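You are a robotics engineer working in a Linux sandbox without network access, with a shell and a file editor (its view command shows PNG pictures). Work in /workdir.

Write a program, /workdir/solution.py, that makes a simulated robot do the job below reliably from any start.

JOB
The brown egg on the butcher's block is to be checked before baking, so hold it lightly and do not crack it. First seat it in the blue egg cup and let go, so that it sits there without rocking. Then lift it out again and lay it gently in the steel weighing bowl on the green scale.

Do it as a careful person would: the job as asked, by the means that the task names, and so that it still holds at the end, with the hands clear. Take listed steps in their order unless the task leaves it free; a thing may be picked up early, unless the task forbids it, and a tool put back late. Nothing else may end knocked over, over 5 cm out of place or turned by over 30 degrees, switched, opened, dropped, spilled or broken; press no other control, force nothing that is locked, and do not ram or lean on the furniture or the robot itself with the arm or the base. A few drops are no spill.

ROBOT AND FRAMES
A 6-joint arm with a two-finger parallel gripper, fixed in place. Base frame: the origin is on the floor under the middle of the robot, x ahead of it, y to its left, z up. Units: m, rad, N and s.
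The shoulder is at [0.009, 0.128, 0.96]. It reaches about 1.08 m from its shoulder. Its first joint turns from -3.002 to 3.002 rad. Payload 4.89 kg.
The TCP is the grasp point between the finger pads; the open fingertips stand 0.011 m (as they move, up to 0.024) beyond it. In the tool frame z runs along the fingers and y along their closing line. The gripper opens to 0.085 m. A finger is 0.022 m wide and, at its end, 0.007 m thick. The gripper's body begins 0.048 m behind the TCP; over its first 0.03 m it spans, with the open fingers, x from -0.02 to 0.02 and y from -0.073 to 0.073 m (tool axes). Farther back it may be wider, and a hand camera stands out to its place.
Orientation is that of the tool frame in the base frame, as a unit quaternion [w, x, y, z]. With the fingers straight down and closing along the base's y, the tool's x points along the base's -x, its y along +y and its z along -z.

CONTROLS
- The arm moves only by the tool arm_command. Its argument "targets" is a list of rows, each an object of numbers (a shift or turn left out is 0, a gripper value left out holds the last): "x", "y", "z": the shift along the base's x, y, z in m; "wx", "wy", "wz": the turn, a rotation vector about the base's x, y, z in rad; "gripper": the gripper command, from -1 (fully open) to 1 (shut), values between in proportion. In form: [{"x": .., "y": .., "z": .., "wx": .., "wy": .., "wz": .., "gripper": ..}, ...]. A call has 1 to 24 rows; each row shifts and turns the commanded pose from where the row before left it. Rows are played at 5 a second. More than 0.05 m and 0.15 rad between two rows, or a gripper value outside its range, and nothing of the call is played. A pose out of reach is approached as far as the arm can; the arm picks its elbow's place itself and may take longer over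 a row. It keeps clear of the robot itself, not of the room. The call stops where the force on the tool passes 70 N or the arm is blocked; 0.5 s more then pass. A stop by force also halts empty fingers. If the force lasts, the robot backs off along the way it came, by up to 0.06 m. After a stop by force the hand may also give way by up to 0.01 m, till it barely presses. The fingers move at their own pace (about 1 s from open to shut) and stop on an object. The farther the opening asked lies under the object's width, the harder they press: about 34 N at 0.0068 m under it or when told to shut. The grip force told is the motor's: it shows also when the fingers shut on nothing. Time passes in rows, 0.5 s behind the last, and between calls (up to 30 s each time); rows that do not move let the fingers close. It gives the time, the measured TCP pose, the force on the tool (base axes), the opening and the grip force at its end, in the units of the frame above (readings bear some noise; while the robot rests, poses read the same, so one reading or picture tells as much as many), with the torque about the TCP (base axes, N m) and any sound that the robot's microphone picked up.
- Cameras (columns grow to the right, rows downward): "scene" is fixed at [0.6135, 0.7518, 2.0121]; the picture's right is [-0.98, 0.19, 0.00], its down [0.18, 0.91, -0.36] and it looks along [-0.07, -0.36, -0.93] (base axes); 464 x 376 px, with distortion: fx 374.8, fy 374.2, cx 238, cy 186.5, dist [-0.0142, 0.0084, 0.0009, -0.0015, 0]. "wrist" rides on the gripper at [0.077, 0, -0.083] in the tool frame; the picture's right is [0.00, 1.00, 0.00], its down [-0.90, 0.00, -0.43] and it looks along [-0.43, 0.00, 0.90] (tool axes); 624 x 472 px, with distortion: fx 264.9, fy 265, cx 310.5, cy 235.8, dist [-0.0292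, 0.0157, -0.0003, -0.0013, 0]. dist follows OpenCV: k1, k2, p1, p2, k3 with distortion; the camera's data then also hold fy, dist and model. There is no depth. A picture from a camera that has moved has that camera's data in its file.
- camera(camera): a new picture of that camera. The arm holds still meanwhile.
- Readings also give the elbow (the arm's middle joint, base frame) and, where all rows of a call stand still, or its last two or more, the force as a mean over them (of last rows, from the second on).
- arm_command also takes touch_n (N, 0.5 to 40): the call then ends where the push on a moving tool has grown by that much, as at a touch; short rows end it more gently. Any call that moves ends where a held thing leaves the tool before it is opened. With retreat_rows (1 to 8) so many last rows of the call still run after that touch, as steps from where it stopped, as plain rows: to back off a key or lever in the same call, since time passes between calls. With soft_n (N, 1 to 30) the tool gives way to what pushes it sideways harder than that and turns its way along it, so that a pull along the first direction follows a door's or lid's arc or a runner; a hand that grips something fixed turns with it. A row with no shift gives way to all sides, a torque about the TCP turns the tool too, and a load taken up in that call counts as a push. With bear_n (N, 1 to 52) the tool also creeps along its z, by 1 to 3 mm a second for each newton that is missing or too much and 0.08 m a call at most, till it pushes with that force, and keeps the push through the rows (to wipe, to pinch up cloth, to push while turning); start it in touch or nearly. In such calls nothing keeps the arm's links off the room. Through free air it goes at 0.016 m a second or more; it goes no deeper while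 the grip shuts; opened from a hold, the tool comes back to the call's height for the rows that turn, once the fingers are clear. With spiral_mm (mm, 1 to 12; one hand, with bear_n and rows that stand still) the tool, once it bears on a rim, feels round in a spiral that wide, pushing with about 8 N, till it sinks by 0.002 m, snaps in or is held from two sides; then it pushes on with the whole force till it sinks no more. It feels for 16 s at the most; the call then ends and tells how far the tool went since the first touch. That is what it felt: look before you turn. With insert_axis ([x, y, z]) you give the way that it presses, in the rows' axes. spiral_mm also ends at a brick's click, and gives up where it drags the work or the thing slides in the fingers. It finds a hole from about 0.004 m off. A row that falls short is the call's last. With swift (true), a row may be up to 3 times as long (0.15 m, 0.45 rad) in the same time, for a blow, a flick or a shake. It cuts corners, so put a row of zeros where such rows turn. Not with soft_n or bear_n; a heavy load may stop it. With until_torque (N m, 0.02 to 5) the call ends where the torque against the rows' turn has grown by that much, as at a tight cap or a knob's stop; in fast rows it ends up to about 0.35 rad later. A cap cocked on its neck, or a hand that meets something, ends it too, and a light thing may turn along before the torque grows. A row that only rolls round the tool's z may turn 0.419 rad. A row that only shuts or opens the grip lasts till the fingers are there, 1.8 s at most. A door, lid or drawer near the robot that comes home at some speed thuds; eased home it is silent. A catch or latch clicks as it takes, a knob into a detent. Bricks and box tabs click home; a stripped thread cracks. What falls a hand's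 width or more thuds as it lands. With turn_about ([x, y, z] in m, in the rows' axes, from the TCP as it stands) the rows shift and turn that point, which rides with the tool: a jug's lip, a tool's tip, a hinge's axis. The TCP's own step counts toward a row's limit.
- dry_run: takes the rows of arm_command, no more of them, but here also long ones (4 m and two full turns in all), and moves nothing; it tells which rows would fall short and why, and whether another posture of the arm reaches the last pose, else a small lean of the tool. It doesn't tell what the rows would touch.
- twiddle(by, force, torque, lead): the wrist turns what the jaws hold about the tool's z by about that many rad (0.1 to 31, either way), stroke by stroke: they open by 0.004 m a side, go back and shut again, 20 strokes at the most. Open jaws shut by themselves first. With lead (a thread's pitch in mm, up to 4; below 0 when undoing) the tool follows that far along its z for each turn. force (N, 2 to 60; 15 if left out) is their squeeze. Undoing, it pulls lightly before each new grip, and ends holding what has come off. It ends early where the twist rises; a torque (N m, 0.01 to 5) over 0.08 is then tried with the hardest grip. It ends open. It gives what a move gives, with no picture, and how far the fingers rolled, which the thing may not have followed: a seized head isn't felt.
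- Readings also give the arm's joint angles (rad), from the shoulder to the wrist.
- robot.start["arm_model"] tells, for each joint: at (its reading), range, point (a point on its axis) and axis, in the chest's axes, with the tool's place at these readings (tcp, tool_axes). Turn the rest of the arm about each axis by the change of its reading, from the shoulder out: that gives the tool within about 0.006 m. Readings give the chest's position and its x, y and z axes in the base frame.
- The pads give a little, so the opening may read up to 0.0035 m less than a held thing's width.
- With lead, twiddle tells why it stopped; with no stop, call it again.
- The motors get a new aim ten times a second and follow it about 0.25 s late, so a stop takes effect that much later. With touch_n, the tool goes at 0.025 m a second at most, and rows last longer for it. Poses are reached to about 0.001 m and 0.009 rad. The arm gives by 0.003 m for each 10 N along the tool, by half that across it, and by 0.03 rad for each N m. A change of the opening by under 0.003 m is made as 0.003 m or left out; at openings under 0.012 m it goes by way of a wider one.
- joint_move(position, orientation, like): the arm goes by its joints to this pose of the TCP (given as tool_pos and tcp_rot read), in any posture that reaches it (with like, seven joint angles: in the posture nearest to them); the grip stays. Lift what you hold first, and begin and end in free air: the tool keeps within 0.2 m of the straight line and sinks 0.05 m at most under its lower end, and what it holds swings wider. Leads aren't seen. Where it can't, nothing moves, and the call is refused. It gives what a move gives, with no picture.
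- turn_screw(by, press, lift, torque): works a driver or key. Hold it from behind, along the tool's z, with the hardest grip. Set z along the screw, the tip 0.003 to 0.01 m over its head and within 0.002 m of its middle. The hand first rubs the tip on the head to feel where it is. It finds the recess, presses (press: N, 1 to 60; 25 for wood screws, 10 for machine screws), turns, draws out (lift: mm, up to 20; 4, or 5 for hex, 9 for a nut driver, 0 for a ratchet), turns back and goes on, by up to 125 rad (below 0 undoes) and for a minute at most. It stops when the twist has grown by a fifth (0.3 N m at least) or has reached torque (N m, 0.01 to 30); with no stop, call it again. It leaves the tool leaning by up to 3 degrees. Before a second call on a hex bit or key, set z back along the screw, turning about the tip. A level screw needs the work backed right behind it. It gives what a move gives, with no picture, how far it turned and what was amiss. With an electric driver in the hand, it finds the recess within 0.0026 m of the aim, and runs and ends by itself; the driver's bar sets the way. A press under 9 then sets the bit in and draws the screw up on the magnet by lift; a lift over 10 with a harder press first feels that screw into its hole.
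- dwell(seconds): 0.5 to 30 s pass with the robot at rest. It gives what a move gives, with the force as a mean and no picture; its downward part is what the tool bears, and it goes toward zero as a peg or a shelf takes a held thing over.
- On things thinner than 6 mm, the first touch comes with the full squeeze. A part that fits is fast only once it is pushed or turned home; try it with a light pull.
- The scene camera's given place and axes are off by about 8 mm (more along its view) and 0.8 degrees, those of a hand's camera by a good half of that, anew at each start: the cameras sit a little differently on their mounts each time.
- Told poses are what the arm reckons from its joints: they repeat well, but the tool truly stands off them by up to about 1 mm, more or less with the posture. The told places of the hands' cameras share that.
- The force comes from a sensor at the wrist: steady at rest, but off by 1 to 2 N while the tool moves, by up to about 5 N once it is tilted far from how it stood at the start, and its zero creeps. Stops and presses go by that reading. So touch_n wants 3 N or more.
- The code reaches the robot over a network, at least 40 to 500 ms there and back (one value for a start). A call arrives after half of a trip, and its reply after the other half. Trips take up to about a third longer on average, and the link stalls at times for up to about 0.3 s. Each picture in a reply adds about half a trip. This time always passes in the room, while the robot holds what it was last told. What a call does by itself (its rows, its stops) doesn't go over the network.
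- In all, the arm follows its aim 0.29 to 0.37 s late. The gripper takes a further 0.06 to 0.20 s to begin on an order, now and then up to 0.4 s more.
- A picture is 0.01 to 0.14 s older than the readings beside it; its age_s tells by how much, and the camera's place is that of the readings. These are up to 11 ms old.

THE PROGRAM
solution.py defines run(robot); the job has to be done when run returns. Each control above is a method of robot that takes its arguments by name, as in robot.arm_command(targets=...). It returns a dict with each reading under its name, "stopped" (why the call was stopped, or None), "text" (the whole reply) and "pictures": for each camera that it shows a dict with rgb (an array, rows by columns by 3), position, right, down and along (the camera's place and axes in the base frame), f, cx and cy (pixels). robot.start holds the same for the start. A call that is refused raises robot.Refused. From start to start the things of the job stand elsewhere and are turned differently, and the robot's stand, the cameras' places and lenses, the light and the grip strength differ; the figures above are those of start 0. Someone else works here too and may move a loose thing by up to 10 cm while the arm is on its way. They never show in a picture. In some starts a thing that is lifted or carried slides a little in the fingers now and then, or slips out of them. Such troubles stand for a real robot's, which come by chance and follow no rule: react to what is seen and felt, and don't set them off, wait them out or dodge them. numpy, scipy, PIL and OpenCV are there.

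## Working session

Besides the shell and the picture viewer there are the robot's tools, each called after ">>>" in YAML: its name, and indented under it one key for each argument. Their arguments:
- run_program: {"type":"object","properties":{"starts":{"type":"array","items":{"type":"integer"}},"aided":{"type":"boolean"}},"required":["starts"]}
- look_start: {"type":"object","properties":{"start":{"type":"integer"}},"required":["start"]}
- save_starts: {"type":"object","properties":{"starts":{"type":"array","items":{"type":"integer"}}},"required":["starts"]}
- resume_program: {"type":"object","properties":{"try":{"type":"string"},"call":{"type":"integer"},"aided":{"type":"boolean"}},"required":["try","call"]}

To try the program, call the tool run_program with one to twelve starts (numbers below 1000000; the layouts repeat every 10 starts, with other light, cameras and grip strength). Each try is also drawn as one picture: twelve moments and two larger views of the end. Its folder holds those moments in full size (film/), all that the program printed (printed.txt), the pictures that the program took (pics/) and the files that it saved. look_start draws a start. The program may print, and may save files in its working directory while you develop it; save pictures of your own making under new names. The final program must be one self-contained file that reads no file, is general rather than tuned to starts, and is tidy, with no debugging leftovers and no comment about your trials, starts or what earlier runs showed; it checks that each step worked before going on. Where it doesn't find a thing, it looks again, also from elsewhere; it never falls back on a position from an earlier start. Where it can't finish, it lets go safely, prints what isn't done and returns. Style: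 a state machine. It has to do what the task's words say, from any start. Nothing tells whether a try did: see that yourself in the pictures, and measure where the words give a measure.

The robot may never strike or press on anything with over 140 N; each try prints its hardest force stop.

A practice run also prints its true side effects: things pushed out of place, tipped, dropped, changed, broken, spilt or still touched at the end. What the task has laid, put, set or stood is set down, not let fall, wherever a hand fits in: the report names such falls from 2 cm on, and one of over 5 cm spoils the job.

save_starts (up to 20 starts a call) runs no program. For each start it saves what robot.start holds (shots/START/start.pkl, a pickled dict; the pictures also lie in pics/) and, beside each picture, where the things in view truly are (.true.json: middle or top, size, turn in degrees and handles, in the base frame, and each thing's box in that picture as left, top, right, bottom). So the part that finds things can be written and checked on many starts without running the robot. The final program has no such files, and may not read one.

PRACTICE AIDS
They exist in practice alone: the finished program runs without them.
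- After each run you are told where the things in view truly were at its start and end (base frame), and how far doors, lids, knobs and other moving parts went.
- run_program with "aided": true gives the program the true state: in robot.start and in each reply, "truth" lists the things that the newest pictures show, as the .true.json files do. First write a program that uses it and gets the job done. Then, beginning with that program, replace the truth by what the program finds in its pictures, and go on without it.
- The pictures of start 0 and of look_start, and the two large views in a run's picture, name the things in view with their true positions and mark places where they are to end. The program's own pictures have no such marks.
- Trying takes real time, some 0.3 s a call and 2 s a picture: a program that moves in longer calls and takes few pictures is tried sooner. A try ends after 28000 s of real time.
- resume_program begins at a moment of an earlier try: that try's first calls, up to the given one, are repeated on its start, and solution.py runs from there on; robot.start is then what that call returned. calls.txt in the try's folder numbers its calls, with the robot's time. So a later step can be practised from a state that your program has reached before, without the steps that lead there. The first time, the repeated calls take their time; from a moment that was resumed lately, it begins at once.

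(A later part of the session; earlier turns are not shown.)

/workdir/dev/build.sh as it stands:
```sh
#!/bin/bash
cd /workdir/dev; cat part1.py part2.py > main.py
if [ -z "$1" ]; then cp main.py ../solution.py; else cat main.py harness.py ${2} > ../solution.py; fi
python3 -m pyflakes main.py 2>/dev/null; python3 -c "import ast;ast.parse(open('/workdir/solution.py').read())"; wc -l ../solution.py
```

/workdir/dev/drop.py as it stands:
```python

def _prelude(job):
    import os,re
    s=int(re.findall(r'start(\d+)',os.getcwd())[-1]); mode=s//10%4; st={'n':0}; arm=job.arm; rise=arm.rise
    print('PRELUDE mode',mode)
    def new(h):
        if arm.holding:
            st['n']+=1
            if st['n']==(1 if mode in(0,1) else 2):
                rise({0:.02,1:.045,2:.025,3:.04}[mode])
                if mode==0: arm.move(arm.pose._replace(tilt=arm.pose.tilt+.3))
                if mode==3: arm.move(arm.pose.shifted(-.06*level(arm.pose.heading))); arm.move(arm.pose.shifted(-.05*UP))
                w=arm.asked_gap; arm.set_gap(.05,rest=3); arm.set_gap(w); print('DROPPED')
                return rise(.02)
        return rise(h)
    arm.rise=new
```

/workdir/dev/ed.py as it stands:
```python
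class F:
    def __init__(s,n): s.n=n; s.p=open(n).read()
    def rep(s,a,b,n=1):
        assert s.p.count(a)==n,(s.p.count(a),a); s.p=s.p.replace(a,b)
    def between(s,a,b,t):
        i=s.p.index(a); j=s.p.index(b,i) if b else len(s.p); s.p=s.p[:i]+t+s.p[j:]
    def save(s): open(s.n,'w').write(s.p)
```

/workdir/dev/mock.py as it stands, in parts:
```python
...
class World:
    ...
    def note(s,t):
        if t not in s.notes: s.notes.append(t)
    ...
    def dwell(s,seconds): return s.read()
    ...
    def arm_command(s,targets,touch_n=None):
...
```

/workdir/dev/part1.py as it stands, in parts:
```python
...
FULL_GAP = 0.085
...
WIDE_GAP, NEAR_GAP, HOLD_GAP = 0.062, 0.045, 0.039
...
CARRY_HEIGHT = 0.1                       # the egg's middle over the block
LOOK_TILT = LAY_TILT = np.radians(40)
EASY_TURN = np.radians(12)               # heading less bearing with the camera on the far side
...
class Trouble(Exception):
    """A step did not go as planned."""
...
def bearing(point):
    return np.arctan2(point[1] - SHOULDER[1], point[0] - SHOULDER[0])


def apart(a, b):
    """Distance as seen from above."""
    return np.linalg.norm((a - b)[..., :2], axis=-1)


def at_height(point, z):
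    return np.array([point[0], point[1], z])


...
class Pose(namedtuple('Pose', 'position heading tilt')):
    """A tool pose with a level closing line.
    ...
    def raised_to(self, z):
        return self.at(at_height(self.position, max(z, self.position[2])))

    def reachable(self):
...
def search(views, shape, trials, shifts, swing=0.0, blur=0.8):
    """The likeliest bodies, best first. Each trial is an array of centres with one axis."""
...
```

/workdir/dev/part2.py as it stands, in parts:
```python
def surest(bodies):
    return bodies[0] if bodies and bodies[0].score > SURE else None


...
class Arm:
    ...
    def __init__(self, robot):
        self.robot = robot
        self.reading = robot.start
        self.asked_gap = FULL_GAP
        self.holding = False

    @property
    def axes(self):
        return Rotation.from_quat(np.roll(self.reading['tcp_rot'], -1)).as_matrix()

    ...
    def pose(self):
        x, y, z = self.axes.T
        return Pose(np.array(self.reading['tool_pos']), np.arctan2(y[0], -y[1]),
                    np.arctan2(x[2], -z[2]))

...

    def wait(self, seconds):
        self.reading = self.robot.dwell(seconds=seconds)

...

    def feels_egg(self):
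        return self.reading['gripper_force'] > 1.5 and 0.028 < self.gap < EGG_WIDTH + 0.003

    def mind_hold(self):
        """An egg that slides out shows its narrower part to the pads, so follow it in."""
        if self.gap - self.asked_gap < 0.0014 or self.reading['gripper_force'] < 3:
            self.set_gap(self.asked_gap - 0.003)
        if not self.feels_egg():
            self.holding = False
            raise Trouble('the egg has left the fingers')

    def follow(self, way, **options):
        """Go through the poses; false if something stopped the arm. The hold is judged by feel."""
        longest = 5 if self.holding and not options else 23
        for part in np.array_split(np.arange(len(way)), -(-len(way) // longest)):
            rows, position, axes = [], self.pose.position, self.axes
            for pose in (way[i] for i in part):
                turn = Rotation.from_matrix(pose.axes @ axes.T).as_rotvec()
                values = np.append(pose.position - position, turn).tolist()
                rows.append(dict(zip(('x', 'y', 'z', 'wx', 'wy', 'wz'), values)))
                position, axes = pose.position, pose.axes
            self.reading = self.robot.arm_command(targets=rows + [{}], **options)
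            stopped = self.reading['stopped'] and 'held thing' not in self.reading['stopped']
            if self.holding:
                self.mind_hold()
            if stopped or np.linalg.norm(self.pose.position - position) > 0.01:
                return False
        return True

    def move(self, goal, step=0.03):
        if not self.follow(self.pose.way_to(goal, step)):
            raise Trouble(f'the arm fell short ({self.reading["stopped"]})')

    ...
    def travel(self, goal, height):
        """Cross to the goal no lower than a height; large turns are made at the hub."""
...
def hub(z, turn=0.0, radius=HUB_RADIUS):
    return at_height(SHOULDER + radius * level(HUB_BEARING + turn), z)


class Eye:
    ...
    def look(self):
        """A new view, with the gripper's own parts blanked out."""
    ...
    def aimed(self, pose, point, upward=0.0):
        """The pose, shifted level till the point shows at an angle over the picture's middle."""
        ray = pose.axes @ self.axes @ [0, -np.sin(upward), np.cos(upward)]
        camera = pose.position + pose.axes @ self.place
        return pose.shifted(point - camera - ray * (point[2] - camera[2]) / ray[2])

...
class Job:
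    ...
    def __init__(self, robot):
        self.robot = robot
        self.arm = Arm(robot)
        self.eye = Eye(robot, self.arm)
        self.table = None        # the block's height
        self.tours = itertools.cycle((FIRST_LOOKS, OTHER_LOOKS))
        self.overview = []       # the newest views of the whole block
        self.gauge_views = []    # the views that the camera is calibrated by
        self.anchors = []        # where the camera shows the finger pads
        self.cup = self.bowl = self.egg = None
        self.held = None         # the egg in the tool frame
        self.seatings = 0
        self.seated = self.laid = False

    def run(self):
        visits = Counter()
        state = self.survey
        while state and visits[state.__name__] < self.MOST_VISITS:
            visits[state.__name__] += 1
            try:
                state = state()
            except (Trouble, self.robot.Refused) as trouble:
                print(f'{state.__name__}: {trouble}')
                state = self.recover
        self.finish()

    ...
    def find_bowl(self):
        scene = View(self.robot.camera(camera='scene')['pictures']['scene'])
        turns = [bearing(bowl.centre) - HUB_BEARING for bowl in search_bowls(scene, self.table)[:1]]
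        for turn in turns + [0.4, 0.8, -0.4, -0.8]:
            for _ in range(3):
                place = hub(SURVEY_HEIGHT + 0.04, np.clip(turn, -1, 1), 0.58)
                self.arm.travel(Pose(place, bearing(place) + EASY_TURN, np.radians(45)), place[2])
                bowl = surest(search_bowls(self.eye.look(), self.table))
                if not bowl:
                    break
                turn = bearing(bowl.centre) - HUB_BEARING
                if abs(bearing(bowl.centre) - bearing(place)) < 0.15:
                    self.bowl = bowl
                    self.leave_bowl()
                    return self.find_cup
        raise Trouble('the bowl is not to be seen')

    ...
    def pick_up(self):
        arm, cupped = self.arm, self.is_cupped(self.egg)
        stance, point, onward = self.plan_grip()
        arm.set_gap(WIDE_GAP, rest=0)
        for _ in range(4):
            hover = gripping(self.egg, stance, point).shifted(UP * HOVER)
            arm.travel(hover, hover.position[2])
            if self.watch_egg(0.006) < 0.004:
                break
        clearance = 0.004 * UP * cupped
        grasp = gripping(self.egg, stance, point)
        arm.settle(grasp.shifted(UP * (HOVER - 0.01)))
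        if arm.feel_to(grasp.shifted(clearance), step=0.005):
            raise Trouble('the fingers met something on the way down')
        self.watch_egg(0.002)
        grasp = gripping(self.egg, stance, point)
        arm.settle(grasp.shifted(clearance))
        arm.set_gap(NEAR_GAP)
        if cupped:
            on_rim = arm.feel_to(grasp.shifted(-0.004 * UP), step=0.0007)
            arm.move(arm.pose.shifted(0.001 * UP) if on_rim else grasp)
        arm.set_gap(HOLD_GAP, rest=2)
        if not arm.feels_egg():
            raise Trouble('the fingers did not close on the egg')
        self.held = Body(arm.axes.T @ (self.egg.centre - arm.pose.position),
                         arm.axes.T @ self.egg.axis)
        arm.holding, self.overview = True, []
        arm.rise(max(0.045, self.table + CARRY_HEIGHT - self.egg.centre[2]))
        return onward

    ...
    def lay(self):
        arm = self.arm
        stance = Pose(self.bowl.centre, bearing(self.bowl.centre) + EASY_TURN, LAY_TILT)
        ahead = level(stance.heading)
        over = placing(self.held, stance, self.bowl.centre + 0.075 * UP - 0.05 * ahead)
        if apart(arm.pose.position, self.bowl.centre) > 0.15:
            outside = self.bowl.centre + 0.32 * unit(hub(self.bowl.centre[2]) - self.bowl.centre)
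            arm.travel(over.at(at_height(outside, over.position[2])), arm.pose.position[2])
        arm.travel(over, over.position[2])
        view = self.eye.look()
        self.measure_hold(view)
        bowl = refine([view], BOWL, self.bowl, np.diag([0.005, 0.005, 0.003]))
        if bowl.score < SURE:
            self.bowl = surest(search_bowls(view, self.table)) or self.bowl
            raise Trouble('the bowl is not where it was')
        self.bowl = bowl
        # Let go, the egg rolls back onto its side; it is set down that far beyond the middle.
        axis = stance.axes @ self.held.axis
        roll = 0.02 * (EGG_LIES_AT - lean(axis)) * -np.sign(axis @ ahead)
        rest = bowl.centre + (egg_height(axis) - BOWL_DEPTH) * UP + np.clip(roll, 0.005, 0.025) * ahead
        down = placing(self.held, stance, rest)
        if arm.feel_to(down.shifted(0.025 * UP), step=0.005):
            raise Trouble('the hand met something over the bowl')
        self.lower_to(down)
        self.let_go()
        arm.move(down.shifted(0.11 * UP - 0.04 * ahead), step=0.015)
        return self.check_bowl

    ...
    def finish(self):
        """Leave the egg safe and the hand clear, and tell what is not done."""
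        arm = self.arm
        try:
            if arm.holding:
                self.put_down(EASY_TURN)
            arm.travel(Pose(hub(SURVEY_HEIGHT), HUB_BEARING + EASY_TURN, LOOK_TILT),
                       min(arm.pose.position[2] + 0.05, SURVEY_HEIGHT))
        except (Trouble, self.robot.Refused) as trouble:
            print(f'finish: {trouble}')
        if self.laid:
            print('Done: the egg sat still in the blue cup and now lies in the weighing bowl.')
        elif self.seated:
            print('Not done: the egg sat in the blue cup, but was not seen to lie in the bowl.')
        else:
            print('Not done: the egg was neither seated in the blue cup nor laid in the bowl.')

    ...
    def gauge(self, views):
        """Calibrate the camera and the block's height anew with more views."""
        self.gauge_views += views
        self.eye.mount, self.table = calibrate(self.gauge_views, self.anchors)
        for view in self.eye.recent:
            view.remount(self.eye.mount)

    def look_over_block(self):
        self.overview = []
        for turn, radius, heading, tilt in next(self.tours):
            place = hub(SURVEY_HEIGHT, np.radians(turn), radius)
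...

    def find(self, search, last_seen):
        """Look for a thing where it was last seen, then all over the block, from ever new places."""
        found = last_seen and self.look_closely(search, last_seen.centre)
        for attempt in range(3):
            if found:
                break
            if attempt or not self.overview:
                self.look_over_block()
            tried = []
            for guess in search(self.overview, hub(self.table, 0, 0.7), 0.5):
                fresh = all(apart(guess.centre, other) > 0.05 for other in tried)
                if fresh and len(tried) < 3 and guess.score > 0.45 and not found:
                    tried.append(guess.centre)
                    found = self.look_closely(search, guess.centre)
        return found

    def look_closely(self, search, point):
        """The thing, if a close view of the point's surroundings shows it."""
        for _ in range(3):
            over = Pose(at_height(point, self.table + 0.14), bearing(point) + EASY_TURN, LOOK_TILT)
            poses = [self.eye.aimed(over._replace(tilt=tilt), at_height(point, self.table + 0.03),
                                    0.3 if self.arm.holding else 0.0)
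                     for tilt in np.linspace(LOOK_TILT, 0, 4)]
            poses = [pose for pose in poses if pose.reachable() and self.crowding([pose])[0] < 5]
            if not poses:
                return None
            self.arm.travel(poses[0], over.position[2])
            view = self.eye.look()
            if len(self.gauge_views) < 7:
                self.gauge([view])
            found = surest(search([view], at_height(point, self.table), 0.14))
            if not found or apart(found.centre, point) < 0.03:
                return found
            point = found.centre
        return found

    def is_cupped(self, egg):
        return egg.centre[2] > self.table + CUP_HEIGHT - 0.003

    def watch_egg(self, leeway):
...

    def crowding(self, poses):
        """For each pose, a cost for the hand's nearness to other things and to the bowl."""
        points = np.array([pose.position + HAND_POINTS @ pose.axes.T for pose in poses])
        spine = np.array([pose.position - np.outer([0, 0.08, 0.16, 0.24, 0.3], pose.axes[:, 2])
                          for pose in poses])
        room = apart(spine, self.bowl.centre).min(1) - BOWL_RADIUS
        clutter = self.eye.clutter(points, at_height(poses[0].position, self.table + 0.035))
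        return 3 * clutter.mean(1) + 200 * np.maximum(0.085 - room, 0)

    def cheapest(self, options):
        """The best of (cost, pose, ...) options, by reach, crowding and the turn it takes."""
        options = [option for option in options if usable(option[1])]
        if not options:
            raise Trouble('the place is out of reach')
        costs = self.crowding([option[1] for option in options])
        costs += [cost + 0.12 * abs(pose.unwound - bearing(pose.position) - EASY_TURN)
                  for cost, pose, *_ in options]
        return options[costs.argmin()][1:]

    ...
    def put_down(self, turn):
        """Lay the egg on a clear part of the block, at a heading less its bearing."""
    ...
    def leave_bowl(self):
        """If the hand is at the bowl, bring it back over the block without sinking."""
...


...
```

```bash
cd /workdir/dev && python3 - <<'EOF'
from ed import F
f=F('part2.py')
f.rep('''        self.holding = False

    @property
    def axes''','''        self.holding = False
        self.heard_break = False

    @property
    def axes''')
f.between('    def wait(self, seconds):','    def feels_egg','''    def note(self, reading):
        self.reading = reading
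        self.heard_break |= any(word in str(reading.get('heard')) for word in ('crash', 'crack'))

    def wait(self, seconds):
        self.note(self.robot.dwell(seconds=seconds))

    def set_gap(self, gap, rest=1):
        self.asked_gap = gap
        rows = [{'gripper': float(1 - 2 * gap / FULL_GAP)}] + [{}] * rest
        self.note(self.robot.arm_command(targets=rows))

''')
f.between('    def feels_egg','    def follow(','''    def mind_hold(self):
        """Check the hold. An egg that slides shows a narrower part to the pads, so follow it in."""
        if self.gap - self.asked_gap < 0.0014 or self.reading['gripper_force'] < 3:
            self.set_gap(self.asked_gap - 0.003)
        self.holding = self.reading['gripper_force'] > 1.5 and abs(self.gap - HOLD_GAP) < 0.009
        if not self.holding:
            raise Trouble('the egg is not between the fingers')

''')
f.rep("self.reading = self.robot.arm_command(targets=rows + [{}], **options)","self.note(self.robot.arm_command(targets=rows + [{}], **options))")
f.rep('''        if not arm.feels_egg():
            raise Trouble('the fingers did not close on the egg')
''','''        arm.mind_hold()
''')
f.rep("        arm.holding, self.overview = True, []\n","        self.overview, self.blocked = [], []\n")
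f.rep('''            raise Trouble('the fingers met something on the way down')
''','''            self.blocked.append(grasp)
            raise Trouble('the fingers met something on the way down')
''')
f.rep('''        self.seatings = 0
''','''        self.blocked = []        # grasps on the way to which the fingers met something
        self.seatings = 0
''')
f.rep('''        costs += [cost + 0.12 * abs(pose.unwound - bearing(pose.position) - EASY_TURN)
                  for cost, pose, *_ in options]
''','''        for i, (cost, pose, *_) in enumerate(options):
            costs[i] += cost + 0.12 * abs(pose.unwound - bearing(pose.position) - EASY_TURN)
            costs[i] += sum(np.cos(pose.heading - other.heading) ** 8 for other in self.blocked
                            if apart(pose.position, other.position) < 0.03)
''')
f.rep('"""The best of (cost, pose, ...) options, by reach, crowding and the turn it takes."""','"""The best of (cost, pose, ...) options, by reach, room and the turn it takes."""')
f.rep('''        arm = self.arm
        over_bowl = self.bowl and apart(arm.pose.position, self.bowl.centre) < 0.15
        if not arm.holding:
            arm.set_gap(WIDE_GAP)
        if self.table is not None:
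            top = self.bowl.centre[2] + 0.08 if over_bowl else self.table + CARRY_HEIGHT + 0.015
            arm.move(arm.pose.raised_to(top), step=0.012)
        if self.table is None:
            return self.survey
''','''        arm = self.arm
        if self.table is None:
            return self.survey
        if not arm.holding:
            arm.set_gap(WIDE_GAP)
        over_bowl = self.bowl and apart(arm.pose.position, self.bowl.centre) < 0.15
        top = self.bowl.centre[2] + 0.08 if over_bowl else self.table + CARRY_HEIGHT + 0.015
        arm.move(arm.pose.raised_to(top), step=0.012)
        if arm.heard_break:
            return None
''')
f.rep('''                self.put_down(EASY_TURN)
            arm.travel(Pose''','''                self.put_down(EASY_TURN)
            self.leave_bowl()
            arm.travel(Pose''')
f.rep('''        if self.laid:
            print('Done''','''        if arm.heard_break:
            print('Not done: the egg was heard to break.')
        elif self.laid:
            print('Done''')
f.rep("                    self.leave_bowl()\n                    return self.find_cup","                    return self.find_cup")
f.rep("        self.leave_bowl()\n        self.egg = None","        self.egg = None")
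f.between('    def find(self, search, last_seen):','    def is_cupped','''    def find(self, search, last_seen):
        """Look for a thing where it was last seen, then all over the block, from new places."""
        self.leave_bowl()
        found = last_seen and self.look_closely(search, last_seen.centre, EASY_TURN)
        for attempt in range(3):
            if found:
                break
            if attempt or not self.overview:
                self.look_over_block()
            tried = []
            for guess in search(self.overview, hub(self.table, 0, 0.7), 0.5):
                fresh = all(apart(guess.centre, other) > 0.05 for other in tried)
                if fresh and len(tried) < 3 and guess.score > 0.45 and not found:
                    tried.append(guess.centre)
                    found = self.look_closely(search, guess.centre, EASY_TURN + 0.9 * attempt)
        return found

    def look_closely(self, search, point, turn):
        """The thing, if a close view shows it round the point. Turn is heading less bearing."""
        for _ in range(3):
            over, target = (at_height(point, self.table + height) for height in (0.14, 0.03))
            poses = [self.eye.aimed(Pose(over, bearing(point) + share * turn, tilt), target,
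                                    0.3 if self.arm.holding else 0.0)
                     for share in (1, 0.5, 0.1) for tilt in np.linspace(LOOK_TILT, 0, 4)]
            poses = [pose for pose, crowding in zip(poses, self.crowding(poses, point))
                     if crowding < 1 and pose.reachable()]
            if not poses:
                return None
            self.arm.travel(poses[0], over[2])
            view = self.eye.look()
            if len(self.gauge_views) < 7:
                self.gauge([view])
            found = surest(search([view], at_height(point, self.table), 0.14))
            if not found or apart(found.centre, point) < 0.03:
                break
            point = found.centre
        return found

''')
f.rep('''    def crowding(self, poses):
        """For each pose, a cost for the hand's nearness to other things and to the bowl."""''','''    def crowding(self, poses, target):
        """For each pose, a cost for the hand's nearness to the bowl and all but the target."""''')
f.rep("at_height(poses[0].position, self.table + 0.035)","at_height(target, self.table + 0.035)")
f.rep("costs = self.crowding([option[1] for option in options])","costs = self.crowding([option[1] for option in options], options[0][1].position)")
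f.rep("except (Trouble, self.robot.Refused) as trouble:\n                print(f'{state","except (Trouble, self.robot.Refused, ValueError) as trouble:\n                print(f'{state")
f.save()
EOF
./build.sh h; awk 'length>100{print FILENAME": "FNR": "length}' part1.py part2.py; python3 mock.py 15
```

```text
1158 ../solution.py
part1.py: 342: 101
part1.py: 373: 102
part1.py: 405: 101
part2.py: 15: 101
part2.py: 173: 101
part2.py: 379: 103
part2.py: 507: 102
part2.py: 519: 103
part2.py: 580: 102
part2.py: 614: 101
none bad 0 [] calls 62 70 {}
egg moved bad 0 [] calls 64 71 {'pick_up: the egg is not where it was': (4, 1)}
cup moved bad 0 [] calls 64 77 {'seat: nothing bore the egg': (1, 2), 'seat: the cup is no longer under the egg': (1, 5)}
both moved bad 0 [] calls 67 75 {'check_seat: the egg is not where it was': (15, 0)}
lying bad 0 [] calls 86 125 {'turn_egg': (10, 0), 'crooked': (1, 9)}
slip1 bad 0 [] calls 95 112 {'pick_up: the egg is not between the fingers': (15, 0), 'turn_egg': (7, 0)}
slip2 bad 0 [] calls 83 90 {'pick_up: the egg is not between the fingers': (15, 0)}
```

```bash
cd /workdir/dev && awk 'length>100{print FILENAME":"FNR":"$0}' part1.py part2.py
```

```text
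part1.py:342:        found = sample(view.edge_field(blur), pixels[inside, None].astype(np.float32) + ring[member])
part1.py:373:    lattice = np.stack(np.meshgrid(*[np.arange(-(span // pitch), span // pitch + 1) * 2 * pitch / span
part1.py:405:            stiffness, pull = stiffness + weighted @ slopes, pull + weighted @ steps[worth.argmax(1)]
part2.py:15:    """Which points the view shows before something other than wood, glare or floor; which at all."""
part2.py:173:    [[0, side * y, z] for side in (1, -1) for y, z in ((0.035, 0.018), (0.05, 0.01), (0.075, -0.05))]
part2.py:379:        rest = bowl.centre + (egg_height(axis) - BOWL_DEPTH) * UP + np.clip(roll, 0.005, 0.025) * ahead
part2.py:507:        height = CUP_HEIGHT + SEAT_HEIGHT if cupped else egg_height(UP if standing else self.egg.axis)
part2.py:519:        """Measure where the egg sits between the fingers; take note if it slid by at least so much."""
part2.py:580:            (4 * abs(tilt - wanted), placing(self.held, Pose(seat, bearing(seat) + turn, tilt), seat))
part2.py:614:            (abs(lean(axis) - EGG_LIES_AT), placing(self.held, stance, spot + UP * egg_height(axis)))
```

```bash
cd /workdir/dev; ls; cat build.sh; wc -l part1.py part2.py
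```

```text
build.sh
cal.pkl
crop.py
data.py
data2.py
drop.py
ed.py
exp1.py
exp2.py
exp3.py
exp4.py
exp5.py
exp6.py
exp7.py
harness.py
inhand.py
lib0.py
main.py
mock.py
mont.py
motion.py
part1.py
part1_v1.py
part2.py
part2_v1.py
pr.sh
showlog.py
summ.py
t_bowl.py
t_cal.py
t_carve.py
t_clut.py
t_cover.py
t_false.py
t_fing.py
t_fit.py
t_mem.py
t_model.py
t_model2.py
t_p1.py
t_pad.py
t_pad2.py
t_pad3.py
t_search.py
t_shape.py
t_survey.py
t_tip.py
vis1.py
vis2.py
vis3.py
vis4.py
#!/bin/bash
cd /workdir/dev; cat part1.py part2.py > main.py
if [ -z "$1" ]; then cp main.py ../solution.py; else cat main.py harness.py ${2} > ../solution.py; fi
python3 -m pyflakes main.py 2>/dev/null; python3 -c "import ast;ast.parse(open('/workdir/solution.py').read())"; wc -l ../solution.py
  475 part1.py
  633 part2.py
 1108 total
```

```bash
cd /workdir/dev; cat -n part1.py
```

```text
     1	"""Seat the brown egg in the blue egg cup, let go, then lay it in the steel weighing bowl.
     2	
     3	Things are found by matching the outlines of their shapes to the edges in the pictures. The
     4	wrist camera's place on the hand and the height of the block are worked out at each start.
     5	Units are metres, radians and newtons; places are in the robot's base frame.
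     6	"""
     7	import functools
     8	import itertools
     9	from collections import Counter, deque, namedtuple
    10	
    11	import cv2
    12	import numpy as np
    13	from scipy.ndimage import gaussian_filter1d
    14	from scipy.optimize import least_squares
    15	from scipy.spatial.transform import Rotation
    16	
    17	UP = np.array([0.0, 0.0, 1.0])
    18	
    19	# The robot.
    20	SHOULDER = np.array([0.06, 0.0, 0.96])   # where the first two joint axes cross
    21	ARM_REACH = 0.795                        # shoulder to first wrist joint, elbow still bent
    22	ARM_OFFSET = 0.134                       # of the wrist from the plane of the arm
    23	WRIST_LENGTH = 0.1
    24	HAND_LENGTH = 0.242
    25	ROLL_LIMIT = 2.95
    26	FULL_GAP = 0.085
    27	FINGERTIP = 0.0215                       # beyond the TCP with an egg between the fingers
    28	PAD_HALF_WIDTH = 0.011
    29	PAD_FACE = np.array([[PAD_HALF_WIDTH, y, z] for y, z in (   # toward the camera, fully open
    30	    (0.0442, 0.0085), (0.0494, 0.0085), (0.0494, -0.0261), (0.0442, -0.0261))])
    31	
    32	# The things.
    33	EGG_WIDTH, EGG_LENGTH, EGG_TAPER = 0.0424, 0.057, 0.15
    34	EGG_WAIST = 0.0038                       # from the middle to the widest part, toward the blunt end
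    35	EGG_LIES_AT = np.radians(98)             # its axis from the vertical when it lies on its side
    36	CUP_RADIUS, CUP_HEIGHT = 0.0236, 0.048
    37	SEAT_HEIGHT = 0.012                      # the middle of the seated egg over the cup's rim
    38	BOWL_RADIUS, BOWL_DEPTH = 0.1225, 0.068
    39	
    40	# The handling.
    41	WIDE_GAP, NEAR_GAP, HOLD_GAP = 0.062, 0.045, 0.039
    42	TOUCH = 3.0
    43	HOVER = 0.055
    44	CARRY_HEIGHT = 0.1                       # the egg's middle over the block
    45	LOOK_TILT = LAY_TILT = np.radians(40)
    46	EASY_TURN = np.radians(12)               # heading less bearing with the camera on the far side
    47	HUB_BEARING, HUB_RADIUS = 0.3, 0.62      # open space ahead of the robot, for large turns
    48	SURVEY_HEIGHT = SHOULDER[2] + 0.33
    49	SURE = 0.62                              # a likeness that shadows and wood patches stay under
    50	
    51	# Where to look over the block from: bearing less the hub's, radius, heading less bearing, tilt.
    52	FIRST_LOOKS = ((0, 0.64, 180, -4), (-9, 0.6, 105, 25), (-9, 0.6, 15, 40), (7, 0.62, 15, 38))
    53	OTHER_LOOKS = ((-22, 0.66, 15, 30), (0, 0.8, 15, 40), (12, 0.66, 15, 35), (0, 0.5, 15, 25))
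    54	
    55	
    56	class Trouble(Exception):
    57	    """A step did not go as planned."""
    58	
    59	
    60	# ---------------------------------------------------------------------------------- geometry
    61	
    62	def unit(vectors):
    63	    return vectors / np.linalg.norm(vectors, axis=-1, keepdims=True)
    64	
    65	
    66	def level(angle):
    67	    return np.array([np.cos(angle), np.sin(angle), 0.0])
    68	
    69	
    70	def wrap(angle):
    71	    return (angle + np.pi) % (2 * np.pi) - np.pi
    72	
    73	
    74	def bearing(point):
    75	    return np.arctan2(point[1] - SHOULDER[1], point[0] - SHOULDER[0])
    76	
    77	
    78	def apart(a, b):
    79	    """Distance as seen from above."""
    80	    return np.linalg.norm((a - b)[..., :2], axis=-1)
    81	
    82	
    83	def at_height(point, z):
    84	    return np.array([point[0], point[1], z])
    85	
    86	
    87	def lean(axis):
    88	    return np.arccos(np.clip(axis[2], -1, 1))
    89	
    90	
    91	class Pose(namedtuple('Pose', 'position heading tilt')):
    92	    """A tool pose with a level closing line.
    93	
    94	    The camera's side of the hand faces the heading; a positive tilt swings the fingers from
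    95	    straight down toward it.
    96	    """
    97	
    98	    @property
    99	    def axes(self):
   100	        ahead, cos, sin = level(self.heading), np.cos(self.tilt), np.sin(self.tilt)
   101	        return np.column_stack([ahead * cos + UP * sin, level(self.heading - np.pi / 2),
   102	                                ahead * sin - UP * cos])
   103	
   104	    @property
   105	    def unwound(self):
   106	        """The heading, counted from the end of the last joint's range."""
   107	        end = bearing(self.position) - 0.2
   108	        return end + (self.heading - end) % (2 * np.pi)
   109	
   110	    def at(self, position):
   111	        return self._replace(position=position)
   112	
   113	    def shifted(self, shift):
   114	        return self.at(self.position + shift)
   115	
   116	    def raised_to(self, z):
   117	        return self.at(at_height(self.position, max(z, self.position[2])))
   118	
   119	    def reachable(self):
   120	        x, _, z = self.axes.T
   121	        wrist = self.position - HAND_LENGTH * z
   122	        first = bearing(wrist) - np.arcsin(min(ARM_OFFSET / apart(wrist, SHOULDER), 1))
   123	        link = unit(np.cross(z, level(first + np.pi / 2)))
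   124	        span = wrist - WRIST_LENGTH * link - SHOULDER
   125	        return (0.3 < np.hypot(span @ level(first), span[2]) < ARM_REACH
   126	                and np.arccos(np.clip(-link @ x, -1, 1)) < ROLL_LIMIT)
   127	
   128	    def way_to(self, goal, step=0.035, turn=0.12):
   129	        swing, nod = goal.unwound - self.unwound, goal.tilt - self.tilt
   130	        shift = goal.position - self.position
   131	        count = int(max(np.linalg.norm(shift) / step, np.hypot(swing, nod) / turn)) + 1
   132	        return [Pose(self.position + s * shift, self.heading + s * swing, self.tilt + s * nod)
   133	                for s in np.arange(1, count + 1) / count]
   134	
   135	
   136	# ------------------------------------------------------------------------------------ shapes
   137	
   138	# A shape is turned from a profile of (radius, height) points; a body is a shape's place.
   139	Shape = namedtuple('Shape', 'profile has_colour')
   140	Body = namedtuple('Body', 'centre axis score', defaults=(UP, 0.0))
   141	
   142	
   143	def is_brown(colours):
   144	    red, green, blue = np.median(colours, axis=0) + 8
   145	    return 0.36 * red < green < 0.95 * red and blue < green + 2
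   146	
   147	
   148	def is_blue(colours):
   149	    red, green, blue = colours.T
   150	    return np.mean((blue > 1.25 * red + 4) & (blue > 1.05 * green)) > 0.3
   151	
   152	
   153	def egg_profile():
   154	    t = np.sin(np.linspace(-np.pi / 2, np.pi / 2, 121))
   155	    return np.column_stack([EGG_WIDTH / 2 * np.sqrt(1 - t * t) * (1 - EGG_TAPER * t),
   156	                            EGG_LENGTH / 2 * t])
   157	
   158	
   159	EGG = Shape(egg_profile(), is_brown)
   160	CUP = Shape(np.array([[CUP_RADIUS, -0.0005], [0.0185, -0.024], [0.0205, -CUP_HEIGHT]]), is_blue)
   161	BOWL = Shape(np.array([[BOWL_RADIUS, 0.0]]), lambda colours: True)
   162	
   163	
   164	def farthest(shape, axis, directions):
   165	    """The shape's points that lie farthest along the directions, from its centre."""
   166	    along = directions @ axis
   167	    across = directions - along[..., None] * axis
   168	    size = np.linalg.norm(across, axis=-1) + 1e-9
   169	    best = shape.profile[np.argmax(np.stack([size, along], -1) @ shape.profile.T, -1)]
   170	    return across * (best[..., 0] / size)[..., None] + best[..., 1, None] * axis
   171	
   172	
   173	def egg_height(axis):
   174	    """How high the egg's middle is over a level surface that it touches."""
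   175	    return -farthest(EGG, axis, -UP)[2]
   176	
   177	
   178	def outline(view, shape, centres, axis, count):
   179	    """Points on the outline that the view sees, and the outward normals there."""
   180	    sight = (centres - view.place)[..., None, :]
   181	    distance = np.linalg.norm(sight, axis=-1, keepdims=True)
   182	    sight = sight / distance
   183	    first = unit(np.cross(view.axes[:, 1], sight))
   184	    turns = np.arange(count)[:, None] * 2 * np.pi / count
   185	    normals = ring = np.cos(turns) * first + np.sin(turns) * np.cross(sight, first)
   186	    for _ in range(3):
   187	        points = farthest(shape, axis, normals)
   188	        slope = (points * ring).sum(-1, keepdims=True) / (
   189	            distance + (points * sight).sum(-1, keepdims=True))
   190	        normals = unit(ring - slope * sight)
   191	    return centres[..., None, :] + farthest(shape, axis, normals), normals
   192	
   193	
   194	# ------------------------------------------------------------------------------------ vision
   195	
   196	def sample(image, pixels):
   197	    rows = pixels.reshape(-1, pixels.shape[-2], 2).astype(np.float32)
   198	    parts = [cv2.remap(image, rows[i:i + 30000], None, cv2.INTER_LINEAR,
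   199	                       borderMode=cv2.BORDER_REPLICATE) for i in range(0, len(rows), 30000)]
   200	    return np.concatenate(parts).reshape(pixels.shape[:-1] + image.shape[2:])
   201	
   202	
   203	class View:
   204	    """A picture with its camera. The mount is the shift and turn that correct the camera."""
   205	
   206	    def __init__(self, picture, mount=np.zeros(6)):
   207	        self.rgb = np.ascontiguousarray(picture['rgb'], np.uint8)
   208	        self.focal = np.array([picture['f'], picture.get('fy', picture['f'])])
   209	        self.middle = np.array([picture['cx'], picture['cy']])
   210	        self.lens = np.array(picture.get('dist', np.zeros(5)), float)
   211	        self.told_place = np.array(picture['position'], float)
   212	        self.told_axes = Rotation.from_matrix(
   213	            np.column_stack([picture[k] for k in ('right', 'down', 'along')])).as_matrix()
   214	        self.remount(mount)
   215	        smooth = cv2.GaussianBlur(self.rgb.astype(np.float32), (0, 0), 0.7)
   216	        red, green, blue = cv2.split(np.log(smooth + 25))
   217	        self.tones = cv2.merge([(red + green + blue) / 3, 1.5 * (red - blue),
   218	                                2 * (2 * green - red - blue)])   # lightness, warmth, greenness
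   219	        self.shown = np.zeros(red.shape, np.float32)
   220	        self.shown[3:-3, 3:-3] = 1
   221	
   222	    def remount(self, mount):
   223	        self.place = self.told_place + self.told_axes @ mount[:3]
   224	        self.axes = self.told_axes @ Rotation.from_rotvec(mount[3:]).as_matrix()
   225	
   226	    def project(self, points):
   227	        local = (points - self.place) @ self.axes
   228	        x, y = np.moveaxis(np.clip(local[..., :2] / np.maximum(local[..., 2:], 1e-3), -2, 2), -1, 0)
   229	        k1, k2, p1, p2, k3 = self.lens
   230	        r = x * x + y * y
   231	        bend = 1 + r * (k1 + r * (k2 + r * k3))
   232	        return self.middle + self.focal * np.stack(
   233	            [x * bend + 2 * p1 * x * y + p2 * (r + 2 * x * x),
   234	             y * bend + 2 * p2 * x * y + p1 * (r + 2 * y * y)], -1)
   235	
   236	    def on_level(self, pixels, z):
   237	        """Where the pixels' rays come down to a height."""
   238	        flat = (pixels.reshape(-1, 1, 2) - self.middle) / self.focal
   239	        ideal = cv2.undistortPoints(flat, np.eye(3), self.lens)[:, 0]
   240	        rays = np.column_stack([ideal, np.ones(len(ideal))]) @ self.axes.T
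   241	        return self.place + rays * (z - self.place[2]) / np.minimum(rays[:, 2:], -1e-3)
   242	
   243	    def pixel_size(self, point):
   244	        return np.linalg.norm(point - self.place) / self.focal[0]
   245	
   246	    def shows(self, pixels):
   247	        return sample(self.shown, pixels) > 0.99
   248	
   249	    def hide(self, corners):
   250	        hull = cv2.convexHull(self.project(corners).round().astype(np.int32))
   251	        cv2.fillConvexPoly(self.shown, hull, 0)
   252	
   253	    def edge_field(self, blur):
   254	        """Each pixel's edge direction (as a doubled angle), and whether it is shown."""
   255	        dx, dy = cv2.Sobel(self.tones, -1, 1, 0) / 8, cv2.Sobel(self.tones, -1, 0, 1) / 8
   256	        xx, xy, yy = (dx * dx).sum(2), (dx * dy).sum(2), (dy * dy).sum(2)
   257	        weight = self.shown / (xx + yy + 0.02 ** 2)
   258	        field = cv2.merge([(xx - yy) * weight, 2 * xy * weight, self.shown])
   259	        return cv2.GaussianBlur(field, (0, 0), blur)
   260	
   261	    @functools.cached_property
   262	    def marks(self):
   263	        """Places in the picture that can be recognised in others, and their descriptions."""
   264	        grey = cv2.createCLAHE(3.0, (6, 6)).apply(cv2.cvtColor(self.rgb, cv2.COLOR_RGB2GRAY))
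   265	        sift = cv2.SIFT_create(2500, contrastThreshold=0.02, enable_precise_upscale=True)
   266	        return sift.detectAndCompute(grey, self.shown.astype(np.uint8))
   267	
   268	
   269	def spot_pads(views, pose):
   270	    """Points on the open pads' edges in the last view, made at the pose, and their pixels."""
   271	    sides = np.roll(PAD_FACE, -1, axis=0) - PAD_FACE
   272	    points = (PAD_FACE + np.linspace(0.15, 0.85, 8)[:, None, None] * sides).reshape(-1, 3)
   273	    points, sides = (np.concatenate([part, part * [1, -1, 1]]) @ pose.axes.T
   274	                     for part in (points, np.tile(unit(sides), (8, 1))))
   275	    points, last = points + pose.position, views[-1]
   276	    normals = unit(last.project(points + 1e-3 * sides) - last.project(points))[:, ::-1] * [1, -1]
   277	    slopes = [np.dstack(np.gradient(view.tones[..., 0])[::-1]) for view in views]
   278	    ticks = np.stack(np.meshgrid(*[np.arange(-8, 9)] * 3), -1).reshape(-1, 1, 3)
   279	    seen = points
   280	    for pitch in (0.0005, 0.0001):
   281	        pixels = last.project(seen + ticks * pitch)
   282	        edges = np.abs([(sample(slope, pixels) * normals).sum(-1) for slope in slopes])
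   283	        seen = seen + pitch * ticks[(edges / (edges + 0.1)).mean((0, 2)).argmax()]
   284	    return last, points, last.project(seen)
   285	
   286	
   287	def calibrate(views, anchors):
   288	    """The camera's mount and the block's height under which the views' wood grain agrees.
   289	
   290	    Each anchor is a view, known points and the pixels that show them.
   291	    """
   292	    marked = [(view, *view.marks) for view in views if len(view.marks[0]) > 10]
   293	    pairs = []
   294	    for (one, keys, codes), (two, other_keys, other_codes) in itertools.combinations(marked, 2):
   295	        good = [best for best, second in cv2.BFMatcher().knnMatch(codes, other_codes, k=2)
   296	                if best.distance < 0.8 * second.distance]
   297	        if good:
   298	            pairs.append((one, two, np.array([keys[m.queryIdx].pt for m in good]),
   299	                          np.array([other_keys[m.trainIdx].pt for m in good])))
   300	
   301	    def misses(z):
   302	        return [apart(one.on_level(a, z), two.on_level(b, z)) for one, two, a, b in pairs]
   303	
   304	    def errors(guess, kept):
   305	        for view in views:
   306	            view.remount(guess[:6])
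   307	        slips = [(two.project(one.on_level(a[keep], guess[6])) - b[keep]).ravel()
   308	                 for (one, two, a, b), keep in zip(pairs, kept) if keep.any()]
   309	        slips += [3 * (view.project(points) - pixels).ravel() for view, points, pixels in anchors]
   310	        return np.concatenate(slips + [guess[:3] / 0.01, guess[3:6] / 0.02])
   311	
   312	    heights = SHOULDER[2] + np.arange(-0.45, 0.2, 0.005)
   313	    votes = [sum(np.exp(-(miss / 0.02) ** 2).sum() for miss in misses(z)) for z in heights]
   314	    guess = np.append(np.zeros(6), heights[np.argmax(votes)])
   315	    for gate in (0.03, 0.006, 0.002):
   316	        kept = [miss < gate for miss in misses(guess[6])]
   317	        if sum(keep.sum() for keep in kept) < 60:
   318	            raise Trouble('the pictures do not show enough of the block')
   319	        guess = least_squares(errors, guess, args=(kept,), loss='soft_l1', f_scale=0.4,
   320	                              x_scale=0.01).x
   321	        errors(guess, kept)
   322	    return guess[:6], guess[6]
   323	
   324	
   325	def likeness(views, shape, centres, axis, blur=0.8, count=24):
   326	    """For each centre, how closely edges follow the shape's outline: 0 by chance, 1 at best."""
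   327	    agreed, seen = np.zeros(len(centres)), np.zeros(len(centres))
   328	    for view in views:
   329	        pixels = view.project(centres)
   330	        inside = np.flatnonzero(((pixels > 0) & (pixels < view.rgb.shape[1::-1])).all(1))
   331	        if not inside.size:
   332	            continue
   333	        # Centres that are close together share one outline.
   334	        cell = np.linalg.norm(centres[inside] - view.place, axis=1).min() / 15
   335	        cells = np.rint(centres[inside] / [cell, cell, cell / 4]) @ [1, 2 ** 12, 2 ** 24]
   336	        _, first, member = np.unique(cells, return_index=True, return_inverse=True)
   337	        points, normals = outline(view, shape, centres[inside[first]], axis, count)
   338	        ring = view.project(points)
   339	        onward = view.project(points + 1e-3 * np.cross(normals, unit(points - view.place))) - ring
   340	        doubled = 2 * np.arctan2(onward[..., 1], onward[..., 0]).astype(np.float32)
   341	        ring = (ring - pixels[inside[first], None]).astype(np.float32)
   342	        found = sample(view.edge_field(blur), pixels[inside, None].astype(np.float32) + ring[member])
   343	        agreed[inside] -= (found[..., 0] * np.cos(doubled)[member]
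   344	                           + found[..., 1] * np.sin(doubled)[member]).mean(1)
   345	        seen[inside] += found[..., 2].mean(1)
   346	    return agreed / np.maximum(seen, 0.5 + 0.25 * len(views))
   347	
   348	
   349	def refine(views, shape, body, shifts, swing=0.0, above=-np.inf):
   350	    """Fit a body to the edges near its outline.
   351	
   352	    The rows of shifts, and swing, say how far it is likely to be off. Parts of the outline
   353	    lower than above are left out.
   354	    """
   355	    count = 96
   356	
   357	    def edges(view, body, offsets):
   358	        points, normals = outline(view, shape, body.centre, body.axis, count)
   359	        pixels = view.project(points[:, None] + normals[:, None] * offsets[:, None])
   360	        step = np.linalg.norm(pixels[:, 1] - pixels[:, 0], axis=1).mean() + 1e-3
   361	        tones = gaussian_filter1d(sample(view.tones, pixels), 1, axis=0, mode='wrap')
   362	        change = gaussian_filter1d(tones, np.clip(0.7 / step, 0.7, 8), axis=1, order=1) / step
   363	        if shape is CUP:
   364	            size = np.maximum(change[..., 1] + 0.5 * change[..., 0], 0)
   365	        else:
   366	            size = np.linalg.norm(change, axis=-1)
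   367	        shown = view.shows(pixels) & (points[:, 2:] > above)
   368	        return points, normals, size / (size + 0.03), shown, step
   369	
   370	    # First try all shifts on a lattice.
   371	    spans = 2 * np.linalg.norm(shifts, axis=1)
   372	    pitch = max(min(view.pixel_size(body.centre) for view in views), spans.max() / 12)
   373	    lattice = np.stack(np.meshgrid(*[np.arange(-(span // pitch), span // pitch + 1) * 2 * pitch / span
   374	                                     for span in spans]), -1).reshape(-1, 3)
   375	    offsets = np.arange(-40, 41) * pitch / 2
   376	    votes = np.zeros(len(lattice))
   377	    for view in views:
   378	        _, normals, strength, shown, step = edges(view, body, offsets)
   379	        ridges = strength - gaussian_filter1d(strength, min(4 / step, 20), axis=1)
   380	        index = np.rint(lattice @ shifts @ normals.T * 2 / pitch).astype(int) + 40
   381	        votes += gaussian_filter1d(ridges * shown, 1, axis=1)[
   382	            np.arange(count), np.clip(index, 0, 80)].mean(1)
   383	    state = np.append(lattice[np.argmax(votes * (1 - 0.01 * (lattice ** 2).sum(1)))], [0, 0])
   384	
   385	    # Then draw the outline to the nearest edges.
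   386	    pivots = np.linalg.svd(body.axis[None])[2][1:] * swing
   387	
   388	    def placed(state):
   389	        return Body(body.centre + state[:3] @ shifts,
   390	                    Rotation.from_rotvec(state[3:] @ pivots).apply(body.axis))
   391	
   392	    steps = np.arange(-32, 33) / 4
   393	    for window in (4, 3, 2, 1.5, 1.5):
   394	        now, stiffness, pull = placed(state), np.eye(5), -state
   395	        for view in views:
   396	            size = view.pixel_size(now.centre)
   397	            points, normals, strength, shown, _ = edges(view, now, steps * size)
   398	            crest = np.ones_like(shown)
   399	            for side in (1, -1):
   400	                crest &= (strength >= np.roll(strength, side, 1)) & np.roll(shown, side, 1)
   401	            worth = crest * strength * np.exp(-0.5 * (steps / window) ** 2)
   402	            levers = np.cross(points - now.centre, normals)
   403	            slopes = np.column_stack([normals @ shifts.T, levers @ pivots.T]) / size
   404	            weighted = slopes.T * worth.max(1) / 2
   405	            stiffness, pull = stiffness + weighted @ slopes, pull + weighted @ steps[worth.argmax(1)]
   406	        state = state + np.linalg.solve(stiffness, pull)
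   407	    centre, axis, _ = placed(state)
   408	    return Body(centre, axis, likeness(views, shape, centre[None], axis, count=count)[0])
   409	
   410	
   411	def face_colours(view, shape, body):
   412	    """The colours at points spread over as much of the body as the view shows."""
   413	    rays = outline(view, shape, body.centre, body.axis, 24)[0] - body.centre
   414	    pixels = view.project(body.centre + rays * np.array([0.3, 0.55, 0.75, 0.9])[:, None, None])
   415	    return sample(view.rgb, pixels)[view.shows(pixels)].astype(float)
   416	
   417	
   418	def coloured(views, shape, body):
   419	    """Whether the body has the shape's colour in most of the views that show it."""
   420	    faces = [face_colours(view, shape, body) for view in views]
   421	    verdicts = [shape.has_colour(colours) for colours in faces if len(colours) > 40]
   422	    return 2 * sum(verdicts) > len(verdicts)
   423	
   424	
   425	def search(views, shape, trials, shifts, swing=0.0, blur=0.8):
   426	    """The likeliest bodies, best first. Each trial is an array of centres with one axis."""
   427	    width = shape.profile[:, 0].max()
   428	    peaks = []
   429	    for centres, axis in trials:
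   430	        scores = likeness(views, shape, centres, axis, blur)
   431	        for _ in range(8):
   432	            best = scores.argmax()
   433	            peaks.append(Body(centres[best], axis, scores[best]))
   434	            scores[np.linalg.norm(centres - centres[best], axis=1) < width] = -1
   435	    peaks.sort(key=lambda body: -body.score)
   436	    found = []
   437	    for peak in peaks:
   438	        rivals = sum(np.linalg.norm(peak.centre - body.centre) < width for body in found)
   439	        if len(found) < 12 and rivals < 4 and peak.score > 0.25 and coloured(views, shape, peak):
   440	            found.append(refine(views, shape, peak, shifts, swing))
   441	    return sorted(found, key=lambda body: -body.score)
   442	
   443	
   444	def patch(middle, radius, pitch):
   445	    """A level lattice of points round a middle."""
   446	    ticks = np.arange(-radius, radius, pitch)
   447	    points = np.stack(np.meshgrid(ticks, ticks, 0.0), -1).reshape(-1, 3)
   448	    return middle + points[np.linalg.norm(points, axis=1) < radius]
   449	
   450	
   451	def search_eggs(views, middle, radius):
   452	    """Eggs that stand, lie or sit in a cup on the level surface round a middle."""
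   453	    spots = patch(middle, radius, 1.8 * min(view.pixel_size(middle) for view in views))
   454	    axes = [UP] + [UP * np.cos(EGG_LIES_AT) + level(turn) * np.sin(EGG_LIES_AT)
   455	                   for turn in np.arange(12) * np.pi / 6]
   456	    trials = [(spots + UP * egg_height(axis), axis) for axis in axes]
   457	    trials.append((spots + UP * (CUP_HEIGHT + SEAT_HEIGHT), UP))
   458	    return search(views, EGG, trials, np.diag([0.002, 0.002, 0.0005]), swing=0.05)
   459	
   460	
   461	def search_cups(views, middle, radius):
   462	    """Blue cups that stand on the level surface round a middle."""
   463	    spots = patch(middle, radius, 1.8 * min(view.pixel_size(middle) for view in views))
   464	    return search(views, CUP, [(spots + UP * CUP_HEIGHT, UP)], np.diag([0.002, 0.002, 0.0005]))
   465	
   466	
   467	def search_bowls(view, table):
   468	    """Bowl rims anywhere in one view, at any height that a scale may have."""
   469	    rows, columns = view.shown.shape
   470	    pixels = np.stack(np.meshgrid(np.arange(0.0, columns, 3), np.arange(0.0, rows, 3)), -1)
   471	    distance = view.place[2] - table
   472	    heights = view.place[2] - (distance - 0.12) * 0.975 ** np.arange(40)
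   473	    layers = (view.on_level(pixels, z) for z in heights if z < table + 0.36)
   474	    trials = ((centres[apart(centres, SHOULDER) < 1.1], UP) for centres in layers)
   475	    return search([view], BOWL, trials, np.diag([0.01, 0.01, 0.02]) * distance, blur=1.5)
```

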